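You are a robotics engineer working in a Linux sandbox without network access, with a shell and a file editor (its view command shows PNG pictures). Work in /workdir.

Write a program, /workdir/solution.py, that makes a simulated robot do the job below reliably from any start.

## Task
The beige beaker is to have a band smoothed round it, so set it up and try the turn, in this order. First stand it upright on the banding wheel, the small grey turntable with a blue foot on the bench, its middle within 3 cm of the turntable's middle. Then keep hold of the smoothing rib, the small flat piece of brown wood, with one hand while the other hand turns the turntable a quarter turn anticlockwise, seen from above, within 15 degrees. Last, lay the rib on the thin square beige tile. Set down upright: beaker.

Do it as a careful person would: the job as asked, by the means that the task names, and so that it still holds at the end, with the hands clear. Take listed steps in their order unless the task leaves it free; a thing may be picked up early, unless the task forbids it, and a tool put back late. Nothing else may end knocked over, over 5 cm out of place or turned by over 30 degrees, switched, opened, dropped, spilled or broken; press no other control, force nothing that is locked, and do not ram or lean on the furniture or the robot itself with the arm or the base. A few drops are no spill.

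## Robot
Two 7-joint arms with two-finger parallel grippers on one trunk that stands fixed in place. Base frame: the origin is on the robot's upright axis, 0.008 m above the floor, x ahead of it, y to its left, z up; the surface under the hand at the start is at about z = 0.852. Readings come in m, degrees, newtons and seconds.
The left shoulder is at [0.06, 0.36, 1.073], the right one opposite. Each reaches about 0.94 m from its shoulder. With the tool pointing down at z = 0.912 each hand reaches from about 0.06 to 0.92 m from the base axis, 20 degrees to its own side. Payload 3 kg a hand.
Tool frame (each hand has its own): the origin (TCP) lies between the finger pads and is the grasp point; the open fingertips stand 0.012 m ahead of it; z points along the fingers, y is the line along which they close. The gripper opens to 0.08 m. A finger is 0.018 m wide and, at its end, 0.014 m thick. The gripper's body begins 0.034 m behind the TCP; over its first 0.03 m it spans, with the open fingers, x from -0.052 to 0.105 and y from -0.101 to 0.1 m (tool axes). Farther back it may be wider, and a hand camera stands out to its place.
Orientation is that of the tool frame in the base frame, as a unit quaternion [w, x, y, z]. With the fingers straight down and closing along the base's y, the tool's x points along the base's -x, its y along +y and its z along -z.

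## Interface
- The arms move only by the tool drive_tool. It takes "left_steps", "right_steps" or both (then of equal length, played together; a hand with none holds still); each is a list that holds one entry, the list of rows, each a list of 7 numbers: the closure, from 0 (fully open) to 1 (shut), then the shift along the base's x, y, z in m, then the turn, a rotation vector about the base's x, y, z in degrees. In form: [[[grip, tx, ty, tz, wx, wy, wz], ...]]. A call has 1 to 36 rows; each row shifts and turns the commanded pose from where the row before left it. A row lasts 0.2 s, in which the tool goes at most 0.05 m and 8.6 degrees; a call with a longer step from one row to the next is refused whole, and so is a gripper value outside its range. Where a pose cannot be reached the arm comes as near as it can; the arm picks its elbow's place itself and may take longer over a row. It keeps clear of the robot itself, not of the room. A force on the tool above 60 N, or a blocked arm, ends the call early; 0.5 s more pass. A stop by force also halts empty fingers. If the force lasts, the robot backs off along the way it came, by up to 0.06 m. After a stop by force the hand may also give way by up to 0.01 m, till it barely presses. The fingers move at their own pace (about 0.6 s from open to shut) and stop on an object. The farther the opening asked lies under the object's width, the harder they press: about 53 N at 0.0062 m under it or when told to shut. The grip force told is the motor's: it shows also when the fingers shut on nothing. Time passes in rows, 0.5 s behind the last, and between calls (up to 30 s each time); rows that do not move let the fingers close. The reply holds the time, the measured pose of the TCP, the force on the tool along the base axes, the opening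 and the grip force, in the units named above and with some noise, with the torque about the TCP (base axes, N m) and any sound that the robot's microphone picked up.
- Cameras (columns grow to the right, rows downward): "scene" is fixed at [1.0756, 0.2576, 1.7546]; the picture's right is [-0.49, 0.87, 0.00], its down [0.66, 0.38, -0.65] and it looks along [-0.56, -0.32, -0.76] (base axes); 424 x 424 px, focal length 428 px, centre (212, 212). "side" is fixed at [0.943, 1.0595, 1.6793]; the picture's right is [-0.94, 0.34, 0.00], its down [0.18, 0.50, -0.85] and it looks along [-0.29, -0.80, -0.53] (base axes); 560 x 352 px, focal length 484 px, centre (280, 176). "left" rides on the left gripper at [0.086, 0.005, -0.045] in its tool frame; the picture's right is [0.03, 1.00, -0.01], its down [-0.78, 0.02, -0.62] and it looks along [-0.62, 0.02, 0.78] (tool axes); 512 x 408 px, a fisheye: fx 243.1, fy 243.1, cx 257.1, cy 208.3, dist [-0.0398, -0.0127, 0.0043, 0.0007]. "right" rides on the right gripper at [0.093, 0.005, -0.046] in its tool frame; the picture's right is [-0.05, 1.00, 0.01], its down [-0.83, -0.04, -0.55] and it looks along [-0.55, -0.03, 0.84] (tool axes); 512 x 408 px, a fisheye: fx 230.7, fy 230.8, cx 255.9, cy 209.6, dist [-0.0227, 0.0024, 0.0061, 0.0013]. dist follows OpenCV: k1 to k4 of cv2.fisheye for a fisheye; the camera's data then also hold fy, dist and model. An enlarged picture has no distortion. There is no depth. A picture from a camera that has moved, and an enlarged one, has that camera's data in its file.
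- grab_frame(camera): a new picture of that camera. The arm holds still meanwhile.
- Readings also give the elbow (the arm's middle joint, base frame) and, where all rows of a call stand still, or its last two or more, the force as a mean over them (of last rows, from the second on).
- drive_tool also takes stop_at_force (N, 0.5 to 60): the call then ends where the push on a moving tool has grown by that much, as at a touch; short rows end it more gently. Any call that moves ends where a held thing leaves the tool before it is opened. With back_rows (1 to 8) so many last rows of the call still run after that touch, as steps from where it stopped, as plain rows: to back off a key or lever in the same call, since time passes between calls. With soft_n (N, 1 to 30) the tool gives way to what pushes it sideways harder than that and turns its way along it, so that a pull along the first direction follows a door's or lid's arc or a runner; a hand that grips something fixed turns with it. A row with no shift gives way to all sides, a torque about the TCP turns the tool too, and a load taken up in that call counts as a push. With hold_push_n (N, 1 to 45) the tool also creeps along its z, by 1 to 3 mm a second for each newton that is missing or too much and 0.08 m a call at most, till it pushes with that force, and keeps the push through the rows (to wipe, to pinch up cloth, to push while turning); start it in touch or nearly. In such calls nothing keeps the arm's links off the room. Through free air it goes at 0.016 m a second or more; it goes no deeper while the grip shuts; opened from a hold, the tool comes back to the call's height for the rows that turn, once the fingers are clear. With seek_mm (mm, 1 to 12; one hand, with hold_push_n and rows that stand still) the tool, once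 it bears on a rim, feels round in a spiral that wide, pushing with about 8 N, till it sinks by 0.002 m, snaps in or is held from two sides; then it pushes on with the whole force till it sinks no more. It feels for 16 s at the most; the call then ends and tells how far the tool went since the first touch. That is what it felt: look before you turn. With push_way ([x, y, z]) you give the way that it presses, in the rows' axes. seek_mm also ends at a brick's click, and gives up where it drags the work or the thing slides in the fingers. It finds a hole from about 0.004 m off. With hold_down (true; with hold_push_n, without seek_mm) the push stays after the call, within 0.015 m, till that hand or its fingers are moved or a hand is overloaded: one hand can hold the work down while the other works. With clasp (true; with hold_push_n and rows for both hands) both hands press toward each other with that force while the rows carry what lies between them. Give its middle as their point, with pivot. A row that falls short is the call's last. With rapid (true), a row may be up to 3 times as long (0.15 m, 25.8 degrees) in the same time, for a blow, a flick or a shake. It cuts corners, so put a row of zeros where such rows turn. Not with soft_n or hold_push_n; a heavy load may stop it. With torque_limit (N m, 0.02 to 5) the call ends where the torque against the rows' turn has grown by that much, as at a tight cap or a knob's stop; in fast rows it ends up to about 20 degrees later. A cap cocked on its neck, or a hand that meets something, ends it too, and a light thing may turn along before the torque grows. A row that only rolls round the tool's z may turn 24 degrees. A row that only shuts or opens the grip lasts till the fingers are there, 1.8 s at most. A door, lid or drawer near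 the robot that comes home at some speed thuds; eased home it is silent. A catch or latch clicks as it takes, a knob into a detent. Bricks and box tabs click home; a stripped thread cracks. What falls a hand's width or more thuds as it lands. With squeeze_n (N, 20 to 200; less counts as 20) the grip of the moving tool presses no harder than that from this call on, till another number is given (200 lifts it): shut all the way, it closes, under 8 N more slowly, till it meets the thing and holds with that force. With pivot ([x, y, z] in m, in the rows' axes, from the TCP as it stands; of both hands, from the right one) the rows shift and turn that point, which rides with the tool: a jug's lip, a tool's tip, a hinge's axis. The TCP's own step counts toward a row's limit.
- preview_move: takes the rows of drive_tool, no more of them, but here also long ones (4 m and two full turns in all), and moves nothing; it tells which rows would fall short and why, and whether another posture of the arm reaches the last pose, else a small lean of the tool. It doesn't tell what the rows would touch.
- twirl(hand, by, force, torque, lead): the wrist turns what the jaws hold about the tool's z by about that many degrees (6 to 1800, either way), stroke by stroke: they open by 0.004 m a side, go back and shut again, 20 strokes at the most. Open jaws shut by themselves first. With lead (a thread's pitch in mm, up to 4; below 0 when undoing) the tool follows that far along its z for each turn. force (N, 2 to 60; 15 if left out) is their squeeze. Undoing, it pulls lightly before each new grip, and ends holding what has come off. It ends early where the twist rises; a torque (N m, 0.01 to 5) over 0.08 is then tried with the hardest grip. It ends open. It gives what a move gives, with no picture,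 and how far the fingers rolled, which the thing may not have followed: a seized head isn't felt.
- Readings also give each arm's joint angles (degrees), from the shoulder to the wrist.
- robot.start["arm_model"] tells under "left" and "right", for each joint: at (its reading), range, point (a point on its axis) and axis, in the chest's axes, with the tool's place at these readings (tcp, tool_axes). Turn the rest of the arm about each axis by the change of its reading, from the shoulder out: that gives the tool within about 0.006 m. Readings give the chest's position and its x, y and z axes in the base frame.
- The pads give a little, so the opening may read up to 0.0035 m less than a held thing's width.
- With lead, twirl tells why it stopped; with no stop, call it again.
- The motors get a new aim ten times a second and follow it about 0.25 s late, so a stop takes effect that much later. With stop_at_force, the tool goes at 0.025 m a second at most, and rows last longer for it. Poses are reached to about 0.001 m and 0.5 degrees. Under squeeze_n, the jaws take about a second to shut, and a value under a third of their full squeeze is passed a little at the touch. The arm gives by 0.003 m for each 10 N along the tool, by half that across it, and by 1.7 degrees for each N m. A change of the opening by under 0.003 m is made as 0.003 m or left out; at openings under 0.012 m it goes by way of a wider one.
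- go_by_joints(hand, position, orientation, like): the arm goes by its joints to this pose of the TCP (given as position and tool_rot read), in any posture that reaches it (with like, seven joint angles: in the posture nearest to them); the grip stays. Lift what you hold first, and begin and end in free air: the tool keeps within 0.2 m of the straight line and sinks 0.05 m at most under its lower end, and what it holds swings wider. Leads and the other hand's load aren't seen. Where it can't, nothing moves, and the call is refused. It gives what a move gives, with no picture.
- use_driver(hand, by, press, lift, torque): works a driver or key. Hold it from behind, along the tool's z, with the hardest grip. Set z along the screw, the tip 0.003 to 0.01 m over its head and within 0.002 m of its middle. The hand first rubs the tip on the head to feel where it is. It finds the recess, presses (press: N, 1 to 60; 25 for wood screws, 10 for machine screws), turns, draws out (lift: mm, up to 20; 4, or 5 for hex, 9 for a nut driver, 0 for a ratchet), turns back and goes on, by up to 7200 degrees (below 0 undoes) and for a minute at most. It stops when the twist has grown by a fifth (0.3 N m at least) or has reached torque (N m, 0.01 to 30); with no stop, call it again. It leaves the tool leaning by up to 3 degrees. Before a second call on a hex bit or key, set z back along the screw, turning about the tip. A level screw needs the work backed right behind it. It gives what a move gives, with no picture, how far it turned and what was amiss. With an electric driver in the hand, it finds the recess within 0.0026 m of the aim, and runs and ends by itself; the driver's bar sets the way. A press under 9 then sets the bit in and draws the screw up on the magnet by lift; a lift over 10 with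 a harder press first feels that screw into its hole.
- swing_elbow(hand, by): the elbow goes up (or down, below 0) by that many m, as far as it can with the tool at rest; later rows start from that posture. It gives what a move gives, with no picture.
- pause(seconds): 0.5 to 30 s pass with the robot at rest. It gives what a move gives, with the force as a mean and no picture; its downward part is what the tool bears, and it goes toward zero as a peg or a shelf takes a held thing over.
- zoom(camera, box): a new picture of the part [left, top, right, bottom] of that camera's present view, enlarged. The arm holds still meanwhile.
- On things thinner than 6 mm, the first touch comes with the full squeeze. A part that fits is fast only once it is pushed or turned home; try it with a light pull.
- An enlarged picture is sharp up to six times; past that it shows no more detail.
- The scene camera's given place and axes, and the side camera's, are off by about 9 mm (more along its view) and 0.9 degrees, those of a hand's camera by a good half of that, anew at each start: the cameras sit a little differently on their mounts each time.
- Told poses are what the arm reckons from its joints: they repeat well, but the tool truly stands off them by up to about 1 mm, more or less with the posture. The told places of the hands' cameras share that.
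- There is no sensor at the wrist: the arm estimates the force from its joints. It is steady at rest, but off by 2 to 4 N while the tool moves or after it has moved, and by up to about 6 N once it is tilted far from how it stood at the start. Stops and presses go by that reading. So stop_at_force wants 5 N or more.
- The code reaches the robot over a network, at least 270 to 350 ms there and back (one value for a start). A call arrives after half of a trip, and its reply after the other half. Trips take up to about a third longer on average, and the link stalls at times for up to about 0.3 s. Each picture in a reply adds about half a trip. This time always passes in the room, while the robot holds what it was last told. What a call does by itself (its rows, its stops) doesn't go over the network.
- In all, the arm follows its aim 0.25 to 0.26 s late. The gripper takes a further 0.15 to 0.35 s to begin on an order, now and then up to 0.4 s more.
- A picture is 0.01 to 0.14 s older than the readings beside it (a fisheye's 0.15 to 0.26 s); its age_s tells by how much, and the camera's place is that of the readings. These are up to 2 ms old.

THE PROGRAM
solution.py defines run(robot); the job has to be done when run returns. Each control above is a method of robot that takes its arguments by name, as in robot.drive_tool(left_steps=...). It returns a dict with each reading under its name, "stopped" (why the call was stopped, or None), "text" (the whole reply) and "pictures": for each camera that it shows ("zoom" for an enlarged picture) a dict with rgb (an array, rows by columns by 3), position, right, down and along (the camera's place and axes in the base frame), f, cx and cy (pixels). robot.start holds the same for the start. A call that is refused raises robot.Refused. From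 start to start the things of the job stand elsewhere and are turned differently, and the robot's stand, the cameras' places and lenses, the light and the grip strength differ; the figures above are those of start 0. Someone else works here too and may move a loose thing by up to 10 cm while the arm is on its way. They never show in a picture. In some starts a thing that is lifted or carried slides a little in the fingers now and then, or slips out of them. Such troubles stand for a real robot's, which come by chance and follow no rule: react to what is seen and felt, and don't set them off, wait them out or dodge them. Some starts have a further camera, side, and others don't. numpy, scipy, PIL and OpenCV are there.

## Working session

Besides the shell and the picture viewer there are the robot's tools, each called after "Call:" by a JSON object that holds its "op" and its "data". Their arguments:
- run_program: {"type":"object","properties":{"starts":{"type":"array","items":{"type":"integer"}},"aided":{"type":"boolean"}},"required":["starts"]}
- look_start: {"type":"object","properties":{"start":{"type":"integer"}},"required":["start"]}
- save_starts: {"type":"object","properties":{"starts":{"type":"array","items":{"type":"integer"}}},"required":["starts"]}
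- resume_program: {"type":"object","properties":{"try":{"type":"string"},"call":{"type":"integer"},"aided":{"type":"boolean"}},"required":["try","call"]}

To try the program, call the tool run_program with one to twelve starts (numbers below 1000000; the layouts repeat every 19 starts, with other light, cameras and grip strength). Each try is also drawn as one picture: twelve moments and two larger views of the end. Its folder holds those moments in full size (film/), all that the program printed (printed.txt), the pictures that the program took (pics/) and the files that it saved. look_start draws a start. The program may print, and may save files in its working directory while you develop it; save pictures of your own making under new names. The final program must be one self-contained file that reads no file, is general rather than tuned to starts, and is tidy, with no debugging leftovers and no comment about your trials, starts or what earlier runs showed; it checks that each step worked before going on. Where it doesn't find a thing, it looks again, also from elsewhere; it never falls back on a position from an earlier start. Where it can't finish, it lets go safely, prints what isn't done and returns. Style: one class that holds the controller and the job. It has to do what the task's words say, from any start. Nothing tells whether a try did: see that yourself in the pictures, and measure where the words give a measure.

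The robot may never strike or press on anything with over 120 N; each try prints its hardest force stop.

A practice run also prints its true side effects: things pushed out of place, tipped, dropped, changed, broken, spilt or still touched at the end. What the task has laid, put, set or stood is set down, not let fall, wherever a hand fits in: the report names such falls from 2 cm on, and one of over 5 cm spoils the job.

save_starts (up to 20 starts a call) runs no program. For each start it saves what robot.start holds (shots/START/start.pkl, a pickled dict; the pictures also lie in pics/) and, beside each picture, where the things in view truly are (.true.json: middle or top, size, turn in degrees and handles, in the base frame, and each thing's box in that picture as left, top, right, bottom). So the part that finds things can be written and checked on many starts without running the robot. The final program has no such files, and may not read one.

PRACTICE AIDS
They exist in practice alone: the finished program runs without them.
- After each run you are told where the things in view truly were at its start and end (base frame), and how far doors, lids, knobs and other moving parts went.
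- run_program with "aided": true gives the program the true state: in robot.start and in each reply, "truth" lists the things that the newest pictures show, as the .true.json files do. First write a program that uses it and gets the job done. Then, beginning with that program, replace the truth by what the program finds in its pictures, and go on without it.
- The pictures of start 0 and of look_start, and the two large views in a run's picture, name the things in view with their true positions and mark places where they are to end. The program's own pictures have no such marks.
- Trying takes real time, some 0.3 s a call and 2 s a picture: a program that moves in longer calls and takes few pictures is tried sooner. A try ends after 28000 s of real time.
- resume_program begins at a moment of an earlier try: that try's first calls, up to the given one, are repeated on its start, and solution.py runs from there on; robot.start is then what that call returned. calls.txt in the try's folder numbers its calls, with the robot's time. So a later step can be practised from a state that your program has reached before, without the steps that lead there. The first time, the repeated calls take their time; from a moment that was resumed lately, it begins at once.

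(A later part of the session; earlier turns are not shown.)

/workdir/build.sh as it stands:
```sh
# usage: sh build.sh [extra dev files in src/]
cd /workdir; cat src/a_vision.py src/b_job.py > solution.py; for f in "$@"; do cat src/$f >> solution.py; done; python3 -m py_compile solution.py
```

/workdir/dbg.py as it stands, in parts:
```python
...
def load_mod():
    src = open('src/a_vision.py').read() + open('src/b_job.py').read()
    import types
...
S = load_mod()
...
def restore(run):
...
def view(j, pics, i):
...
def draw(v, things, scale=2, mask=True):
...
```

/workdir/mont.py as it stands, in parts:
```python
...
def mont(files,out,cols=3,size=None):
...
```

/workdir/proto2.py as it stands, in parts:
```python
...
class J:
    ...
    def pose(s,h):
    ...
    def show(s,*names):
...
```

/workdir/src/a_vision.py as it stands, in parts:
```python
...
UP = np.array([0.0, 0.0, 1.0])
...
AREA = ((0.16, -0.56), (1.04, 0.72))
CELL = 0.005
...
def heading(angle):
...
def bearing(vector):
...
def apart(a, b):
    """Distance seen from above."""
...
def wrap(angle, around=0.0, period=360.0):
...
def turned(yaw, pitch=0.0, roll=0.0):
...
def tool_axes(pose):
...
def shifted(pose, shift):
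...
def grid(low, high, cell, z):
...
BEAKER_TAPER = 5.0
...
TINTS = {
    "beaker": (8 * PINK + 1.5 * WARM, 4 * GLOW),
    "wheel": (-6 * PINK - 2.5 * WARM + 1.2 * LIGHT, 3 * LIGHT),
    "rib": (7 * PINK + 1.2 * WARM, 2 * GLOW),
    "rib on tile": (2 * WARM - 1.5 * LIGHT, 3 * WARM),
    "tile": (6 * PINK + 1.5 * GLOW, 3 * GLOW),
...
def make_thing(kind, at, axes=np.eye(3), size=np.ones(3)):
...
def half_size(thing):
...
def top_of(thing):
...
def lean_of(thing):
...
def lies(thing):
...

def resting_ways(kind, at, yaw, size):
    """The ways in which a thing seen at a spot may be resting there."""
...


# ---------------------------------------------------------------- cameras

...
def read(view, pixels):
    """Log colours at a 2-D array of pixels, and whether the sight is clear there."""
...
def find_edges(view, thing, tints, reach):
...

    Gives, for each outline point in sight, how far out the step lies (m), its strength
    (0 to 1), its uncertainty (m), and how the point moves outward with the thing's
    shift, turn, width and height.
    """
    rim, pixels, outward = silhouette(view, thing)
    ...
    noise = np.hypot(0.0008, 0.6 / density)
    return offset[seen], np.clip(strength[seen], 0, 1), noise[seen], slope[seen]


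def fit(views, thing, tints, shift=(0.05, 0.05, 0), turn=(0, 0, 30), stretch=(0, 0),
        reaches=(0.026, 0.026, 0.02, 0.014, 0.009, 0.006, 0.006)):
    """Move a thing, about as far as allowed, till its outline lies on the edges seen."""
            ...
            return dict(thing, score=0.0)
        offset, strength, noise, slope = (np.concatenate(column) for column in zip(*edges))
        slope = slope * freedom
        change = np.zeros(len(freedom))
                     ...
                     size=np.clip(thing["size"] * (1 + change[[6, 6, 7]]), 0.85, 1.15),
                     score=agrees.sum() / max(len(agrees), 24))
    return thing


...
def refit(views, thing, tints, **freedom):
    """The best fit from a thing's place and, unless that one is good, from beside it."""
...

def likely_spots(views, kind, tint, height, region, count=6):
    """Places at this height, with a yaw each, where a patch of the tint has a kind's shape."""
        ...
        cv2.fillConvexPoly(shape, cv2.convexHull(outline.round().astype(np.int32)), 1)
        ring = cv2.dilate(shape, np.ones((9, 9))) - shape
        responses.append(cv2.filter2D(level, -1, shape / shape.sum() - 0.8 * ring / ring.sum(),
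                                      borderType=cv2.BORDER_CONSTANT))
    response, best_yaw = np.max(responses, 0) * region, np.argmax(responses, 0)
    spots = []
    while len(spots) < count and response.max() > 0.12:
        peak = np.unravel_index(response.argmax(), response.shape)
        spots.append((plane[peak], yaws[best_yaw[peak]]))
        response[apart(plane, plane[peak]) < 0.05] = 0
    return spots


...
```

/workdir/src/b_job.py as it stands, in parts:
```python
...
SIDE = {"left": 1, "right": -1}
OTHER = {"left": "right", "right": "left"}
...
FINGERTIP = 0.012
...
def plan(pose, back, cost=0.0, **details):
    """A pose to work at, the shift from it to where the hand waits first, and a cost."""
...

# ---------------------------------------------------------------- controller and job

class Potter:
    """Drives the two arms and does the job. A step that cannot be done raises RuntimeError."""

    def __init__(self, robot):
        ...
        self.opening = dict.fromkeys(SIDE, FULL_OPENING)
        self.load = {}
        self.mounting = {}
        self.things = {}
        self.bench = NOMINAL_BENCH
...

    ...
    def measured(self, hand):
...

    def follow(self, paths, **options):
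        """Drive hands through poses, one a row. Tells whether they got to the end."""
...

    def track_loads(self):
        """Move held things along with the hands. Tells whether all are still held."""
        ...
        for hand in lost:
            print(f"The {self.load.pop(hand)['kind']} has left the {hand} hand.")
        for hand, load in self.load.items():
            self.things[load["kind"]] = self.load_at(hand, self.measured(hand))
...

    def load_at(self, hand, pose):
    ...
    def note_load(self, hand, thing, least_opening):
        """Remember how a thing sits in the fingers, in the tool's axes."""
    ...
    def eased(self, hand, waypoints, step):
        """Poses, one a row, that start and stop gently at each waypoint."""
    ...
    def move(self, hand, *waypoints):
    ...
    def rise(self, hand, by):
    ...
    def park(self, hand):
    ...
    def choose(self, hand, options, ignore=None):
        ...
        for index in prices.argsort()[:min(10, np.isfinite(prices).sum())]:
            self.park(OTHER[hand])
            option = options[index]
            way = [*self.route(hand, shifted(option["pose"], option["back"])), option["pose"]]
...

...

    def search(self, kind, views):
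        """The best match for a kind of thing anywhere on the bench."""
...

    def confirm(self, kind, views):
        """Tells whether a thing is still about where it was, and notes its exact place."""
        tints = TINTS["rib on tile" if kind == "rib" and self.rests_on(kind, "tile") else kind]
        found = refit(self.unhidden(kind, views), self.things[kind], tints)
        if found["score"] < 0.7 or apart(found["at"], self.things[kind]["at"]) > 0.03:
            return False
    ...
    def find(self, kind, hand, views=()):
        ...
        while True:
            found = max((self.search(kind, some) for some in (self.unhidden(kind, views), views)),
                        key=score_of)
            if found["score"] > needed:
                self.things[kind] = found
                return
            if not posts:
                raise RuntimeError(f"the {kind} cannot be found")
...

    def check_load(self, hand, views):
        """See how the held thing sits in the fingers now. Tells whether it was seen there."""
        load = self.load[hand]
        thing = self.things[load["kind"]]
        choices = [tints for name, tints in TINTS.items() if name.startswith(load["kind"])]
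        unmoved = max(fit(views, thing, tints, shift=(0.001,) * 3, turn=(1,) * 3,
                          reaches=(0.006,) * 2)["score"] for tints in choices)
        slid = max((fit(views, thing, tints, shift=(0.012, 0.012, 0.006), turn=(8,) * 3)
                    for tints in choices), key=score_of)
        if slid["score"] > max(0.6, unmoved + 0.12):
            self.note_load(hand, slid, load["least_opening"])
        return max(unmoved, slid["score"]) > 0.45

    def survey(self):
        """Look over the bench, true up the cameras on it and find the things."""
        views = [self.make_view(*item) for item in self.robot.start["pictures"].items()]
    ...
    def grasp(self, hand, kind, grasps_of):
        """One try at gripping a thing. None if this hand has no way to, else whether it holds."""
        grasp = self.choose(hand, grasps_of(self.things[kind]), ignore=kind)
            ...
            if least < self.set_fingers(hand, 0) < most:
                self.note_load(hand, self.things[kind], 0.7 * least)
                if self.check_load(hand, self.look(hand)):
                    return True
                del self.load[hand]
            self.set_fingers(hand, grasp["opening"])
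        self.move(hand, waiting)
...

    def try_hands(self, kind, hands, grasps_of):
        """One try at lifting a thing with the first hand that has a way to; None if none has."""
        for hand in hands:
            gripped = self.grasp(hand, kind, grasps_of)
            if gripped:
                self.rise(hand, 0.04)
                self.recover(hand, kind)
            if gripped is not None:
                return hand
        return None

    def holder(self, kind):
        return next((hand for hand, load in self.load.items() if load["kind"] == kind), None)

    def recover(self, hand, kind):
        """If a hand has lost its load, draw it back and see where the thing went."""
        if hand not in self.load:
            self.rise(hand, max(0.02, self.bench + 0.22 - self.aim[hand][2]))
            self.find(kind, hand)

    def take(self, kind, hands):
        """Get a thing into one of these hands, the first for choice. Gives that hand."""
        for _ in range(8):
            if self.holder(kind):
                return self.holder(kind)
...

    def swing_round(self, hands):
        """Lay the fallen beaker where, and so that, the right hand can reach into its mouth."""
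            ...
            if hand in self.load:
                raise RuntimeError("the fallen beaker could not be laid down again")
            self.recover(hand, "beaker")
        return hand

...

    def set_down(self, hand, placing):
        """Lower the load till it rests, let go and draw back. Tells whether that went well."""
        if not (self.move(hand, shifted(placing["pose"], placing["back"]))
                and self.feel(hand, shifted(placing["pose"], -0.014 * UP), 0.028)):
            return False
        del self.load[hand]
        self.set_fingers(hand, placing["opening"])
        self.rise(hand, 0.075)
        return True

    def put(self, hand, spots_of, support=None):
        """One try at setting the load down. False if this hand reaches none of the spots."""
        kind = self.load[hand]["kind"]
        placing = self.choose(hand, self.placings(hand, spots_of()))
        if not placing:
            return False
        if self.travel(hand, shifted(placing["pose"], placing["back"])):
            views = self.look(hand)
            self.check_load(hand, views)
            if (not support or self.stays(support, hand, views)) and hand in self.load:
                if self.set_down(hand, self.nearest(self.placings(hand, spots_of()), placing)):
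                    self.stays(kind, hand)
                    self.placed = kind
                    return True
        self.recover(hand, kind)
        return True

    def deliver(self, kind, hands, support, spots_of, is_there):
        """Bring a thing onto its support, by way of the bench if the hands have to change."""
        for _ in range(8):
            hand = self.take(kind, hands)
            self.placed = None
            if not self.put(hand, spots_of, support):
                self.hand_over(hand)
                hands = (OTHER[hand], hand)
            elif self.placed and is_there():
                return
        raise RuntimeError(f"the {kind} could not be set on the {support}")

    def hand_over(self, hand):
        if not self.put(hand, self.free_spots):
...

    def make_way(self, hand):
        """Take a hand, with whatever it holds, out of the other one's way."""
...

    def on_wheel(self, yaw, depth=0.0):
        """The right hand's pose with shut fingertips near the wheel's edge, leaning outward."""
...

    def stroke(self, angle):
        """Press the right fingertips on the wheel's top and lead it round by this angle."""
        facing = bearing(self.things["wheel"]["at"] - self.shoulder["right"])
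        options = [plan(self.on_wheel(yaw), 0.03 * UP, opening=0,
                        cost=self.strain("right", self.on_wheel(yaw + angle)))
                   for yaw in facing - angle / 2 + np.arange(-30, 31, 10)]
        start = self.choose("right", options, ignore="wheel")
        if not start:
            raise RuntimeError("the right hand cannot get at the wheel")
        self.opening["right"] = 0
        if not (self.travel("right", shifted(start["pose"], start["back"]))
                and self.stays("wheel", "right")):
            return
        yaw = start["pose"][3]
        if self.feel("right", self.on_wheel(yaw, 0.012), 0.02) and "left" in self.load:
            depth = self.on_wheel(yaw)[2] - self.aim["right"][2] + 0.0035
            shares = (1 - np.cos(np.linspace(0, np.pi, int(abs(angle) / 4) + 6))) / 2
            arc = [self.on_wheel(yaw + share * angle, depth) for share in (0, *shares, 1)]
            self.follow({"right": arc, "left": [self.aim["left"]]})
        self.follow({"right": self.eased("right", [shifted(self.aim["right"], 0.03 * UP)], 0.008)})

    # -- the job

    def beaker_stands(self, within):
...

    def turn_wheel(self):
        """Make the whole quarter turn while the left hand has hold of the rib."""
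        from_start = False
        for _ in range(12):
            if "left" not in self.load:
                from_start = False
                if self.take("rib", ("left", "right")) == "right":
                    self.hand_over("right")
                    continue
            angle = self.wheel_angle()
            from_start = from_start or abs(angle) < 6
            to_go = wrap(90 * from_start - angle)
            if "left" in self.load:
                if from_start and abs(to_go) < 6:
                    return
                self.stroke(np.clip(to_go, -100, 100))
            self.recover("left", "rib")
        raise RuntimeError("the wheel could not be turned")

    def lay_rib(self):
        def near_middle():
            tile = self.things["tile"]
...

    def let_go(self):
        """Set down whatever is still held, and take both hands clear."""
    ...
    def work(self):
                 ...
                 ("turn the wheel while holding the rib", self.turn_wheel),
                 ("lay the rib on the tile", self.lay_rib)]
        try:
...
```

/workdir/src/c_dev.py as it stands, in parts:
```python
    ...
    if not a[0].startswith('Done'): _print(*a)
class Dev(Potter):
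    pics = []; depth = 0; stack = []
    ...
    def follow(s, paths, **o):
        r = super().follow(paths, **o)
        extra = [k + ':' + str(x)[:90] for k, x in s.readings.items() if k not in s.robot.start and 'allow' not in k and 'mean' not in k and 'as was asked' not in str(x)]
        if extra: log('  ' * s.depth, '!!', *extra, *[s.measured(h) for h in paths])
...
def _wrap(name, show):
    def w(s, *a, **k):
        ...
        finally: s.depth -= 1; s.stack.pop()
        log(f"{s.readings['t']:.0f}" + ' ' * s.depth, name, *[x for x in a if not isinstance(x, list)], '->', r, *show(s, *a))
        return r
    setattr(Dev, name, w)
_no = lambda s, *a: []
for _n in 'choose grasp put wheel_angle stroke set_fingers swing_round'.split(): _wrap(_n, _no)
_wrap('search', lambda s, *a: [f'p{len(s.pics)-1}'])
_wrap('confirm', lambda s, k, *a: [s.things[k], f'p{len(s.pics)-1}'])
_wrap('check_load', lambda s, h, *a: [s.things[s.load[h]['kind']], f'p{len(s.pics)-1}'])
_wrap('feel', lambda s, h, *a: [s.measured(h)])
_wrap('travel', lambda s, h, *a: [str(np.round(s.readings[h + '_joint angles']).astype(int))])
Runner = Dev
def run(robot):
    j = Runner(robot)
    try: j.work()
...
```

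View /tmp/m.png

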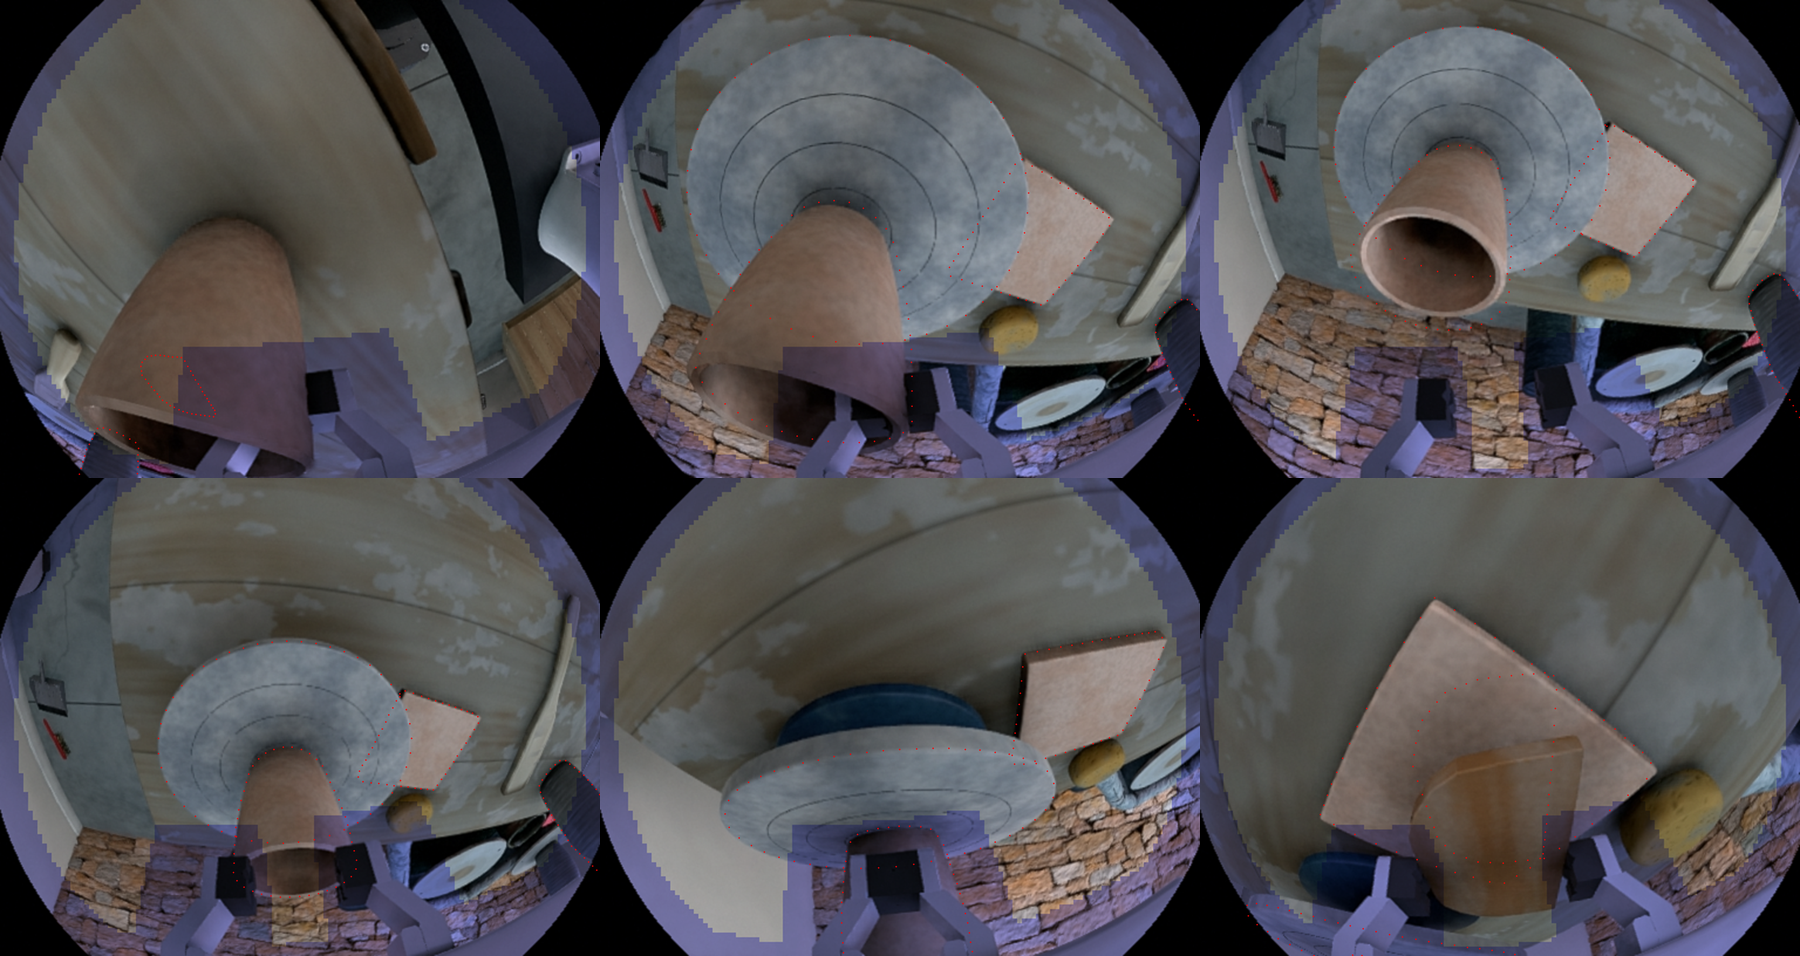

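```bash
cd /workdir && cp -r src src_v1 && python3 - <<'EOF'
import re
p='src/a_vision.py'; s=open(p).read()
def rep(a,b,cnt=1):
    global s
    assert s.count(a)==cnt, (s.count(a), a)
    s=s.replace(a,b)
def cut(a,b,new):
    global s
    i=s.index(a); k=s.index(b,i); s=s[:i]+new+s[k:]
cut('def resting_ways(', '# ---------------------------------------------------------------- cameras', '')
rep('''    Gives, for each outline point in sight, how far out the step lies (m), its strength
    (0 to 1), its uncertainty (m), and how the point moves outward with the thing's
    shift, turn, width and height.
''','''    Gives, for each outline point in sight, how far out the step lies (m), its strength
    (0 to 1), its uncertainty (m), its worth as evidence (less where the points crowd),
    and how the point moves outward with the thing's shift, turn, width and height.
''')
rep('''    return offset[seen], np.clip(strength[seen], 0, 1), noise[seen], slope[seen]
''','''    worth = np.minimum(apart(pixels, np.roll(pixels, 1, 0)) / 4, 1)
    return [part[seen] for part in (offset, np.clip(strength, 0, 1), noise, worth, slope)]
''')
rep('''        offset, strength, noise, slope = (np.concatenate(column) for column in zip(*edges))
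''','''        offset, strength, noise, worth, slope = map(np.concatenate, zip(*edges))
''')
rep('score=agrees.sum() / max(len(agrees), 24))','score=worth[agrees].sum() / max(worth.sum(), 28))')
rep('''def likely_spots(views, kind, tint, height, region, count=6):''','''def likely_spots(views, kind, tint, height, region, hollow=False):''')
rep('''        ring = cv2.dilate(shape, np.ones((9, 9))) - shape
''','''        ring = cv2.dilate(shape, np.ones((9, 9))) - shape
        shape -= hollow * cv2.erode(shape, np.ones((3, 3)))
''')
rep('while len(spots) < count and response.max() > 0.12:','while len(spots) < 5 and response.max() > 0.1:')
rep('''        response[apart(plane, plane[peak]) < 0.05] = 0
    return spots
''','''        response[apart(plane, plane[peak]) < 0.04] = 0
    return spots


def guesses(views, thing, tint, floor, region):
    """Rough places and stances in which a thing may be resting on a floor."""
    def resting(spot, height, *angles):
        return dict(thing, at=np.r_[spot[:2], floor + height], axes=turned(*angles))

    def spots(height, hollow=False):
        return likely_spots(views, thing["kind"], tint, floor + height, region, hollow)

    radius, _, half_height = half_size(thing)
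    if thing["kind"] == "beaker":
        return ([resting(spot, half_height, 0) for spot, _ in spots(2 * half_height, True)]
                + [resting(spot, 0.9 * radius, way, 90 - BEAKER_TAPER)
                   for spot, _ in spots(radius) for way in range(0, 360, 60)])
    flips = (0, 180) if thing["kind"] == "rib" else (0,)
    return [resting(spot, half_height, yaw + flip)
            for spot, yaw in spots(half_height) for flip in flips]
''')
open(p,'w').write(s)

p='src/b_job.py'; s=open(p).read()
rep('''        self.load = {}
        self.mounting''','''        self.load = {}
        self.dropped_by = {}
        self.mounting''')
rep('''            print(f"The {self.load.pop(hand)['kind']} has left the {hand} hand.")
''','''            kind = self.load.pop(hand)["kind"]
            self.dropped_by[kind] = hand
            print(f"The {kind} has left the {hand} hand.")
''')
rep('''            self.park(OTHER[hand])
            option = options[index]''','''            self.make_way(OTHER[hand])
            option = options[index]''')
cut('    def search(self, kind, views):','    def confirm(','''    def search(self, kind, views, within=np.inf):
        """The best match for a kind of thing on the bench, so near to where it last was."""
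        best = dict(self.things.get(kind, make_thing(kind, np.zeros(3))), score=0.0)
        plane = grid(*AREA, CELL, self.bench)
        near = apart(plane, best["at"]) < within
        shift = (0.05, 0.05, 0.004 * (kind == "wheel"))
        stretch = (0.01, 0.01) if kind in self.things else (0.04, 0.02)
        matches = [best]
        for floor, region, tints in self.floors(kind):
            rough = [fit(views, guess, tints, shift)
                     for guess in guesses(views, best, tints[0], floor, region & near)]
            for found in sorted(rough, key=score_of)[-3:]:
                found = refit(views, found, tints, shift=shift, stretch=stretch)
                if apart(plane[region], found["at"]).min() < CELL:
                    matches.append(found)
        return max(matches, key=score_of)

''')
rep('''        found = refit(self.unhidden(kind, views), self.things[kind], tints)
''','''        found = refit(self.unhidden(kind, views), self.things[kind], tints, stretch=(0.005, 0.005))
''')
rep('''            found = max((self.search(kind, some) for some in (self.unhidden(kind, views), views)),
                        key=score_of)
            if found["score"] > needed:
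                self.things[kind] = found
                return
''','''            for some, within in ((self.unhidden(kind, views), 0.18), (views, np.inf)):
                found = self.search(kind, some, within)
                if found["score"] > needed:
                    self.things[kind] = found
                    return
''')
cut('    def check_load(','    def survey(','''    def check_load(self, hand, views):
        """See whether the held thing has slid in the fingers, and note how it sits now."""
        load = self.load[hand]
        thing = self.things[load["kind"]]
        choices = [tints for name, tints in TINTS.items() if name.startswith(load["kind"])]
        unmoved = max(fit(views, thing, tints, shift=(0.001,) * 3, turn=(1,) * 3,
                          reaches=(0.006,) * 2)["score"] for tints in choices)
        slid = max((fit(views, dict(thing, at=thing["at"] - sunk * UP), tints,
                        shift=(0.012, 0.012, 0.004), turn=(4, 4, 8))
                    for tints in choices for sunk in np.arange(0, half_size(thing)[2] / 2, 0.006)),
                   key=score_of)
        if slid["score"] > max(0.75, unmoved + 0.12):
            self.note_load(hand, slid, load["least_opening"])

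''')
rep('''                self.note_load(hand, self.things[kind], 0.7 * least)
                if self.check_load(hand, self.look(hand)):
                    return True
                del self.load[hand]
''','''                self.note_load(hand, self.things[kind], 0.7 * least)
                return self.rise(hand, 0.04)
''')
rep('"""One try at gripping a thing. None if','"""One try at lifting a thing. None if')
cut('    def try_hands(','    def swing_round(','''    def try_hands(self, kind, hands, grasps_of):
        """Let the first free hand that has a way to the thing try. Gives that hand, or None."""
        return next((hand for hand in hands if hand not in self.load
                     and self.grasp(hand, kind, grasps_of) is not None), None)

    def take(self, kind, hands):
        """Get a thing into one of these hands, the first for choice. Gives that hand."""
        for _ in range(10):
            for hand, load in self.load.items():
                if load["kind"] == kind:
                    return hand
            if kind in self.dropped_by:
                hand = self.dropped_by.pop(kind)
                self.rise(hand, max(0.02, self.bench + 0.22 - self.aim[hand][2]))
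                self.find(kind, hand)
            if not lies(self.things[kind]):
                hand = self.try_hands(kind, hands, edge_grasps if kind == "rib" else rim_grasps)
            else:
                hand = self.try_hands(kind, hands, mouth_grasps) or self.swing_round(hands)
            if not hand:
                raise RuntimeError(f"no hand can get at the {kind}")
        raise RuntimeError(f"the {kind} could not be picked up")

''')
rep('''                raise RuntimeError("the fallen beaker could not be laid down again")
            self.recover(hand, "beaker")
''','''                raise RuntimeError("the fallen beaker could not be laid down again")
''')
cut('    def set_down(','    def make_way(','''    def set_down(self, hand, placing):
        """Lower the load till it rests, let go and look at it. Tells whether it was set down."""
        if not (self.move(hand, shifted(placing["pose"], placing["back"]))
                and self.feel(hand, shifted(placing["pose"], -0.014 * UP), 0.036)):
            return False
        kind = self.load[hand]["kind"]
        self.things[kind] = self.load_at(hand, placing["pose"])
        del self.load[hand]
        self.set_fingers(hand, placing["opening"])
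        self.rise(hand, 0.075)
        self.stays(kind, hand)
        return True

    def put(self, hand, spots_of, support=None):
        """One try at setting the load down. None if no spot is in reach, else whether it is down."""
        placing = self.choose(hand, self.placings(hand, spots_of()))
        if not placing:
            return None
        if not self.travel(hand, shifted(placing["pose"], placing["back"])):
            return False
        views = self.look(hand)
        self.check_load(hand, views)
        if support and not self.stays(support, hand, views) or hand not in self.load:
            return False
        return self.set_down(hand, self.nearest(self.placings(hand, spots_of()), placing))

    def deliver(self, kind, hands, support, spots_of, is_there):
        """Bring a thing onto its support, by way of the bench if the hands have to change."""
        for _ in range(10):
            hand = self.take(kind, hands)
            is_down = self.put(hand, spots_of, support)
            if is_down is None:
                self.hand_over(hand)
                hands = (OTHER[hand], hand)
            elif is_down and is_there():
                return
        raise RuntimeError(f"the {kind} could not be set on the {support}")

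    def hand_over(self, hand):
        if self.put(hand, self.free_spots) is None:
            raise RuntimeError("there is no free place on the bench to change hands")

''')
cut('    def on_wheel(','    # -- the job','''    def stroke(self, angle):
        """Press the right fingertips on the wheel's top and lead it round by this angle."""
        wheel = self.things["wheel"]
        facing = bearing(wheel["at"] - self.shoulder["right"])
        options = [plan(on_wheel(wheel, yaw), 0.03 * UP, opening=0,
                        cost=self.strain("right", on_wheel(wheel, yaw + angle)))
                   for yaw in facing - angle / 2 + np.arange(-30, 31, 10)]
        start = self.choose("right", options, ignore="wheel")
        if not start:
            raise RuntimeError("the right hand cannot get at the wheel")
        self.opening["right"] = 0
        if not (self.travel("right", shifted(start["pose"], start["back"]))
                and self.stays("wheel", "right")):
            return
        yaw = start["pose"][3]
        if self.feel("right", on_wheel(wheel, yaw, 0.012), 0.02) and "left" in self.load:
            depth = start["pose"][2] - self.aim["right"][2] + 0.0035
            shares = (1 - np.cos(np.linspace(0, np.pi, int(abs(angle) / 4) + 6))) / 2
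            arc = [on_wheel(wheel, yaw + share * angle, depth) for share in (0, *shares, 1)]
            self.follow({"right": arc, "left": [self.aim["left"]]})
        self.follow({"right": self.eased("right", [shifted(self.aim["right"], 0.03 * UP)], 0.008)})

''')
rep('''

# ---------------------------------------------------------------- controller and job
''','''

def on_wheel(wheel, yaw, depth=0.0):
    """The pose with shut fingertips near the wheel's edge and the hand leaning outward."""
    spot = wheel["at"] - (half_size(wheel)[0] - 0.015) * heading(yaw)
    return np.r_[spot[:2], top_of(wheel) + FINGERTIP + 0.002 - depth, yaw, -19, 0]


# ---------------------------------------------------------------- controller and job
''')
cut('    def turn_wheel(','    def lay_rib(','''    def turn_wheel(self):
        """Make the quarter turn in one unbroken hold of the rib, from the start again if need be."""
        unbroken = False
        for _ in range(14):
            if "left" not in self.load:
                unbroken = False
                if self.take("rib", ("left", "right")) == "right":
                    self.hand_over("right")
                    continue
            angle = self.wheel_angle()
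            if not self.beaker_stands(0.024):
                unbroken = False
                self.stand_beaker()
            elif unbroken and abs(angle - 90) < 7:
                return
            elif "left" in self.load:
                unbroken = unbroken or abs(angle) < 7
                self.stroke(np.clip(wrap(90 * unbroken - angle), -100, 100))
        raise RuntimeError("the wheel could not be turned")

''')
rep('''    def let_go(self):''','''    def check_result(self):
        """See that the beaker, the wheel and the rib are still right; redo what is not."""
        for _ in range(3):
            if abs(self.wheel_angle() - 90) > 12 or not self.beaker_stands(0.026):
                self.turn_wheel()
            elif self.stays("rib", "right", self.overview()) or self.rib_lies():
                return
            self.lay_rib()
        raise RuntimeError("the things do not stay as they were left")

    def overview(self):
        for hand in SIDE:
            self.park(hand)
        return self.look(*self.fixed_cameras)

    def let_go(self):''')
rep('''                 ("lay the rib on the tile", self.lay_rib)]''','''                 ("lay the rib on the tile", self.lay_rib),
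                 ("check that it all holds", self.check_result)]''')
open(p,'w').write(s)

p='src/c_dev.py'; s=open(p).read()
cut('class Dev(Potter):','    def follow(','''_NAMES = {'beaker': 'biscuit beaker', 'rib': 'wooden rib', 'tile': 'large biscuit tile', 'wheel': 'banding wheel top'}
class _Spy:
    def __init__(s, r): s._r = r; s.truth = {}; s._note(r.start)
    def _note(s, x):
        if isinstance(x, dict) and x.get('truth'):
            t = x['truth']; t = t['things'] if isinstance(t, dict) else t
            s.truth = {**s.truth, **{e['name']: e for e in t}}
        return x
    def __getattr__(s, n):
        a = getattr(s._r, n)
        return (lambda **k: s._note(a(**k))) if n == 'grab_frame' else a
class Dev(Potter):
    pics = []; depth = 0; stack = []
    def __init__(s, robot): super().__init__(_Spy(robot))
    def err(s, t):
        e = s.robot.truth.get(_NAMES.get(t['kind']))
        if not e: return ''
        return f"TRUE d={np.round((t['at'] - e['centre']) * 1000).astype(int).tolist()} yaw{e.get('yaw', e.get('now'))} tilt{e.get('tilt', '')}"
    def make_view(s, camera, picture):
        v = super().make_view(camera, picture)
        s.pics.append(dict(camera=camera, picture=picture, truth=s.robot.truth, readings={k: x for k, x in s.readings.items() if k != 'pictures'}, things=dict(s.things), load=dict(s.load), stack=list(s.stack)))
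        v['index'] = len(s.pics) - 1
        return v
''')
rep("if k not in s.robot.start and 'allow'","if k not in s.robot.start and k != 'truth' and 'allow'")
rep("*show(s, *a))","*show(s, r, *a))")
cut("_no = lambda","Runner = Dev","""_no = lambda s, *a: []
for _n in 'choose grasp put stroke set_fingers swing_round'.split(): _wrap(_n, _no)
_ix = lambda vs: 'p' + ','.join(str(v['index']) for v in vs)
_wrap('wheel_angle', lambda s, r: [s.err(s.things['wheel'])])
_wrap('search', lambda s, r, k, vs, *a: [_ix(vs), s.err(r)])
_wrap('confirm', lambda s, r, k, vs: [s.things[k], _ix(vs), s.err(s.things[k])])
_wrap('check_load', lambda s, r, h, vs: [s.things[s.load[h]['kind']], _ix(vs), s.err(s.things[s.load[h]['kind']])])
_wrap('feel', lambda s, r, h, *a: [s.measured(h)])
_wrap('travel', lambda s, r, h, *a: [str(np.round(s.readings[h + '_joint angles']).astype(int))])
""")
open(p,'w').write(s)
EOF
cat > t21.py <<'EOF'
from dbg import *
import time
f = lambda t: (np.round(t['at'],3), round(S.lean_of(t)), round(t['score'],2), np.round(t['size'],3))
j, pics = restore('005_start4')
vs = [view(j, pics, i) for i in (10, 11, 12, 13,14,15)]
for sub in ([0,1,2], [0,3,4,5], [0,1], [3,4]):
    for w in (0.18, np.inf):
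        t=time.time(); print(sub, w, f(j.search('beaker', [vs[i] for i in sub], w)), round(time.time()-t,1))
for run in ('005_start13','005_start8'):
    j, pics = restore(run)
    v = view(j, pics, 12); j.load = dict(pics[11]['load']); j.track_loads()
    print(f(j.things['beaker'])); j.check_load('right', [v]); print(f(j.things['beaker']))
EOF
python3 t21.py
```

```text
[0, 1, 2] 0.18 (array([ 0.341, -0.087,  0.919]), 0, np.float64(0.87), array([1.004, 1.004, 1.005])) 0.7
[0, 1, 2] inf (array([ 0.341, -0.087,  0.919]), 0, np.float64(0.86), array([1.005, 1.005, 1.005])) 1.2
[0, 3, 4, 5] 0.18 (array([ 0.341, -0.087,  0.919]), 0, np.float64(0.88), array([1.002, 1.002, 1.008])) 0.8
[0, 3, 4, 5] inf (array([ 0.341, -0.087,  0.919]), 0, np.float64(0.89), array([1.003, 1.003, 1.008])) 1.5
[0, 1] 0.18 (array([ 0.341, -0.087,  0.919]), 0, np.float64(0.92), array([1.004, 1.004, 1.006])) 0.4
[0, 1] inf (array([ 0.341, -0.087,  0.919]), 0, np.float64(0.92), array([1.004, 1.004, 1.005])) 0.7
[3, 4] 0.18 (array([ 0.34 , -0.088,  0.919]), 0, np.float64(0.9), array([1.017, 1.017, 1.015])) 0.4
[3, 4] inf (array([ 0.34 , -0.088,  0.919]), 0, np.float64(0.9), array([1.017, 1.017, 1.015])) 0.8
(array([ 0.786, -0.242,  0.999]), 3, 0.0, array([1.001, 1.001, 1.019]))
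(array([ 0.786, -0.242,  0.999]), 3, 0.0, array([1.001, 1.001, 1.019]))
(array([ 0.813, -0.16 ,  1.005]), 4, 0.0, array([1.004, 1.004, 1.027]))
(array([ 0.813, -0.16 ,  1.005]), 4, 0.0, array([1.004, 1.004, 1.027]))
```

```bash
cd /workdir && cat > t22.py <<'EOF'
from dbg import *
from scipy.spatial.transform import Rotation as R
f = lambda t: (np.round(t['at'],3), round(S.lean_of(t)), round(t['score'],2), np.round(t['size'],3))
j, pics = restore('005_start13')
v = view(j, pics, 12); j.load = dict(pics[11]['load']); j.track_loads()
b = j.things['beaker']; pose = j.measured('right'); ax = S.tool_axes(pose)
res=[]
for dz in (0, .006, .012,.018):
  for a in (-20,-10,0,10,20):
    r = R.from_rotvec(ax[:,1]*a, degrees=True).as_matrix()
    g = dict(b, at=pose[:3] + r@(b['at']-pose[:3]) + dz*ax[:,2], axes=r@b['axes'])
    t = S.fit([v], g, S.TINTS['beaker'], shift=(0.012,0.012,0.012), turn=(10,10,10))
    res.append(t); print(dz, a, f(t), np.round((t['at']-b['at'])@ax*1000), np.round(t['axes'][:,2]@ax*57.3))
t = max(res, key=S.score_of)
mont([draw(v,[b]), draw(v,[t])], '/tmp/m.png', 2, 900)
EOF
python3 t22.py
```

```text
0 -20 (array([ 0.791, -0.241,  0.979]), 2, np.float64(0.7), array([1.001, 1.001, 1.019])) [-4.  3. 20.] [ -1.  -6. -57.]
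0 -10 (array([ 0.79 , -0.241,  0.981]), 1, np.float64(0.73), array([1.001, 1.001, 1.019])) [-4.  3. 18.] [ -2.  -7. -57.]
0 0 (array([ 0.79 , -0.241,  0.985]), 3, np.float64(0.67), array([1.001, 1.001, 1.019])) [-3.  2. 14.] [ -5.  -8. -57.]
0 10 (array([ 0.789, -0.24 ,  0.988]), 5, np.float64(0.64), array([1.001, 1.001, 1.019])) [-3.  2. 11.] [ -7.  -8. -56.]
0 20 (array([ 0.789, -0.24 ,  0.989]), 7, np.float64(0.61), array([1.001, 1.001, 1.019])) [-3.  2.  9.] [ -9.  -9. -56.]
0.006 -20 (array([ 0.792, -0.241,  0.977]), 2, np.float64(0.7), array([1.001, 1.001, 1.019])) [-5.  3. 22.] [ -0.  -6. -57.]
0.006 -10 (array([ 0.792, -0.241,  0.978]), 1, np.float64(0.67), array([1.001, 1.001, 1.019])) [-5.  2. 21.] [ -1.  -6. -57.]
0.006 0 (array([ 0.791, -0.241,  0.981]), 1, np.float64(0.7), array([1.001, 1.001, 1.019])) [-4.  2. 18.] [ -3.  -7. -57.]
0.006 10 (array([ 0.79 , -0.241,  0.986]), 4, np.float64(0.7), array([1.001, 1.001, 1.019])) [-3.  2. 13.] [ -6.  -8. -56.]
0.006 20 (array([ 0.79 , -0.241,  0.988]), 6, np.float64(0.67), array([1.001, 1.001, 1.019])) [-3.  2. 11.] [ -8.  -9. -56.]
0.012 -20 (array([ 0.792, -0.241,  0.974]), 3, np.float64(0.68), array([1.001, 1.001, 1.019])) [-5.  3. 25.] [  0.  -5. -57.]
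0.012 -10 (array([ 0.792, -0.241,  0.976]), 2, np.float64(0.67), array([1.001, 1.001, 1.019])) [-5.  2. 23.] [ -1.  -6. -57.]
0.012 0 (array([ 0.792, -0.241,  0.978]), 1, np.float64(0.73), array([1.001, 1.001, 1.019])) [-5.  2. 21.] [ -1.  -6. -57.]
0.012 10 (array([ 0.791, -0.241,  0.982]), 2, np.float64(0.67), array([1.001, 1.001, 1.019])) [-4.  2. 17.] [ -4.  -7. -57.]
0.012 20 (array([ 0.79 , -0.241,  0.987]), 5, np.float64(0.67), array([1.001, 1.001, 1.019])) [-3.  2. 12.] [ -6.  -9. -56.]
0.018 -20 (array([ 0.793, -0.241,  0.972]), 4, np.float64(0.7), array([1.001, 1.001, 1.019])) [-6.  2. 27.] [  1.  -5. -57.]
0.018 -10 (array([ 0.793, -0.241,  0.974]), 3, np.float64(0.71), array([1.001, 1.001, 1.019])) [-6.  2. 25.] [  0.  -5. -57.]
0.018 0 (array([ 0.792, -0.241,  0.976]), 2, np.float64(0.73), array([1.001, 1.001, 1.019])) [-5.  2. 23.] [ -1.  -6. -57.]
0.018 10 (array([ 0.792, -0.241,  0.979]), 1, np.float64(0.7), array([1.001, 1.001, 1.019])) [-5.  2. 20.] [ -2.  -7. -57.]
0.018 20 (array([ 0.791, -0.241,  0.983]), 3, np.float64(0.67), array([1.001, 1.001, 1.019])) [-4.  2. 16.] [ -5.  -8. -57.]
```

View /tmp/m.png

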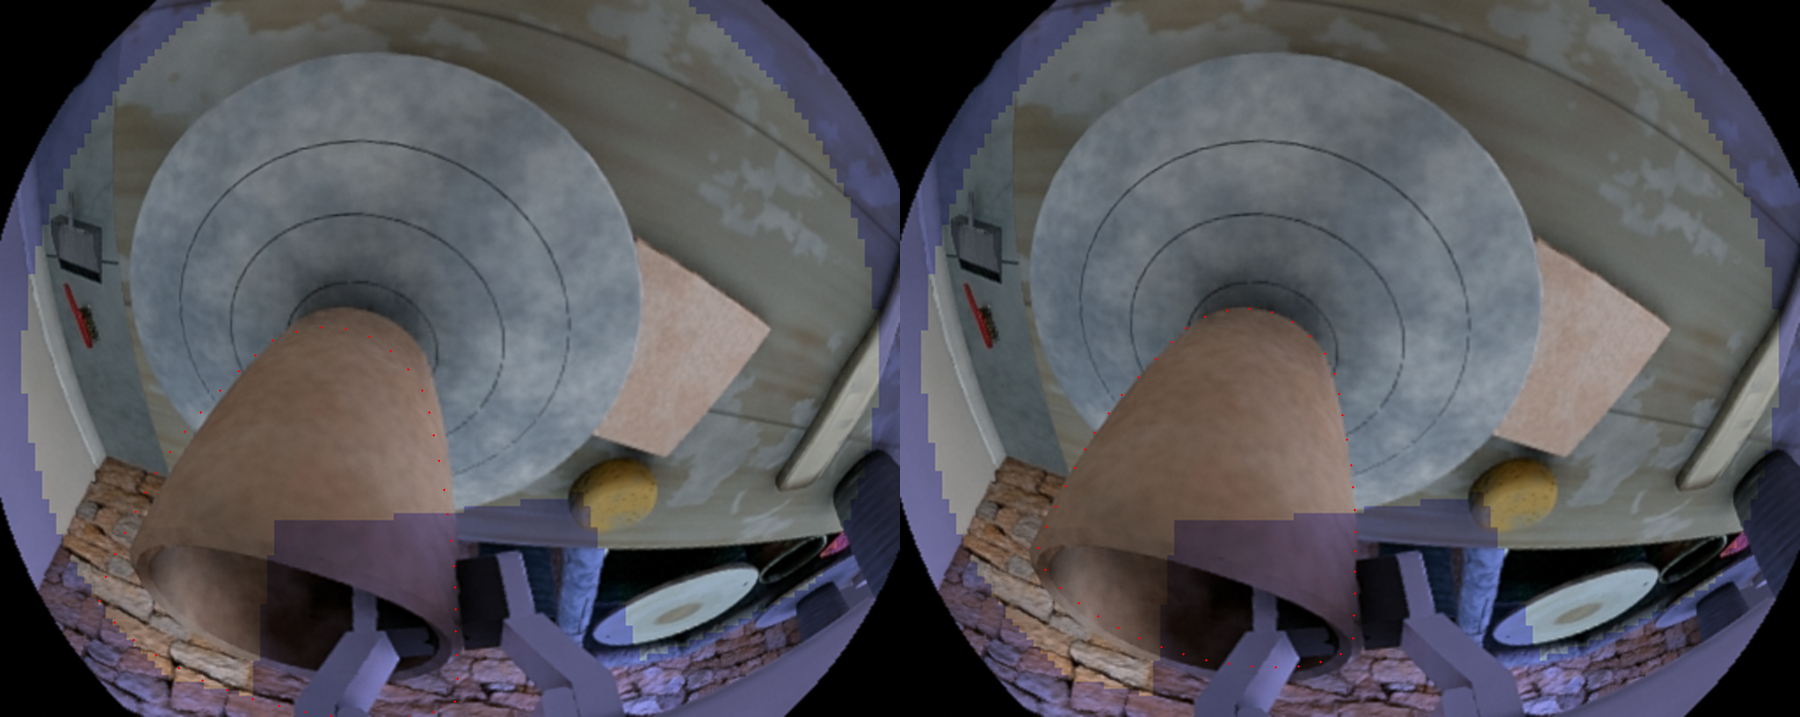

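```bash
cd /workdir && cat > ed.py <<'EOF'
class F:
    def __init__(s, p): s.p = '/workdir/src/' + p; s.s = open(s.p).read()
    def __enter__(s): return s
    def __exit__(s, t, *a):
        if t is None: open(s.p, 'w').write(s.s)
    def rep(s, a, b, cnt=1):
        assert s.s.count(a) == cnt, (s.s.count(a), a)
        s.s = s.s.replace(a, b)
    def cut(s, a, b, new=''):
        i = s.s.index(a); k = s.s.index(b, i); s.s = s.s[:i] + new + s.s[k:]
EOF
python3 - <<'EOF'
from ed import F
with F('b_job.py') as f:
    f.cut('    def check_load(','    def survey(')
    f.rep('''        if not self.travel(hand, shifted(placing["pose"], placing["back"])):
            return False
        views = self.look(hand)
        self.check_load(hand, views)
        if support and not self.stays(support, hand, views) or hand not in self.load:
            return False
        return self.set_down(hand, self.nearest(self.placings(hand, spots_of()), placing))
''','''        return (self.travel(hand, shifted(placing["pose"], placing["back"]))
                and (not support or self.stays(support, hand)) and hand in self.load
                and self.set_down(hand, self.nearest(self.placings(hand, spots_of()), placing)))
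''')
    f.cut('    def check_result(','    def let_go(','''    def check_result(self):
        """See that the beaker and the wheel are still right, and redo the steps if not."""
        for _ in range(3):
            if abs(self.wheel_angle() - 90) < 12 and self.beaker_stands(0.026):
                return
            self.turn_wheel()
            self.lay_rib()
        raise RuntimeError("the things do not stay as they were left")

''')
with F('c_dev.py') as f:
    f.cut("_wrap('check_load'", "_wrap('feel'")
EOF
cat > src/d_drop.py <<'EOF'

# ======== forced drops (development only)
class Drop(Dev):
    MODE = 'tip'
    def __init__(s, robot):
        super().__init__(robot)
        s.rng = np.random.default_rng(int(abs(robot.start['left_position'][0]) * 1e4) + int(robot.start['pictures']['scene']['rgb'].sum()) % 1000)
        s.todo = list(s.MODE.split())
    def spill(s, hand, rest):
        load = s.load.pop(hand)
        s.opening[hand] = min(0.08, s.readings[hand + '_opening'] + 0.03)
        s.follow({hand: rest})
        s.rise(hand, 0.03)
        s.load[hand] = load
        s.set_fingers(hand, 0)
        log('#### forced drop', load['kind'], s.aim[hand])
    def put(s, hand, spots_of, support=None):
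        kind = s.load[hand]['kind']
        if kind == 'beaker' and 'tip' in s.todo:
            s.todo.remove('tip')
            a = s.aim[hand]; w = s.things['wheel']['at']
            share = s.rng.uniform(0.15, 0.5)
            g = np.r_[a[:2] + share * (w[:2] - a[:2]), s.bench + 0.16, bearing(w - s.shoulder[hand]) + s.rng.uniform(-100, 150), 0, 0]
            s.travel(hand, g)
            side = np.sign(s.load[hand]['at'][1])
            g[5] = -side * 45
            s.move(hand, g)
            s.spill(hand, [s.aim[hand]] * 5)
            s.move(hand, np.r_[g[:2], g[2] + 0.05, g[3], 0, 0])
            return False
        if kind in s.todo:
            s.todo.remove(kind)
            placing = s.choose(hand, s.placings(hand, spots_of()))
            if placing:
                path = s.eased(hand, s.route(hand, shifted(placing['pose'], placing['back'])), 0.03)
                k = s.rng.integers(1, max(2, len(path) - 3))
                s.follow({hand: path[:k]})
                s.spill(hand, (path[k:] + path[-1:] * 4)[:5])
                return False
        return super().put(hand, spots_of, support)
    def stroke(s, angle):
        if 'turn' in s.todo:
            s.todo.remove('turn')
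            super().stroke(angle * s.rng.uniform(0.3, 0.8))
            s.spill('left', [s.aim['left']] * 3)
        else:
            super().stroke(angle)
Runner = Drop
EOF
sh build.sh c_dev.py d_drop.py
```

```text
(no output)
```

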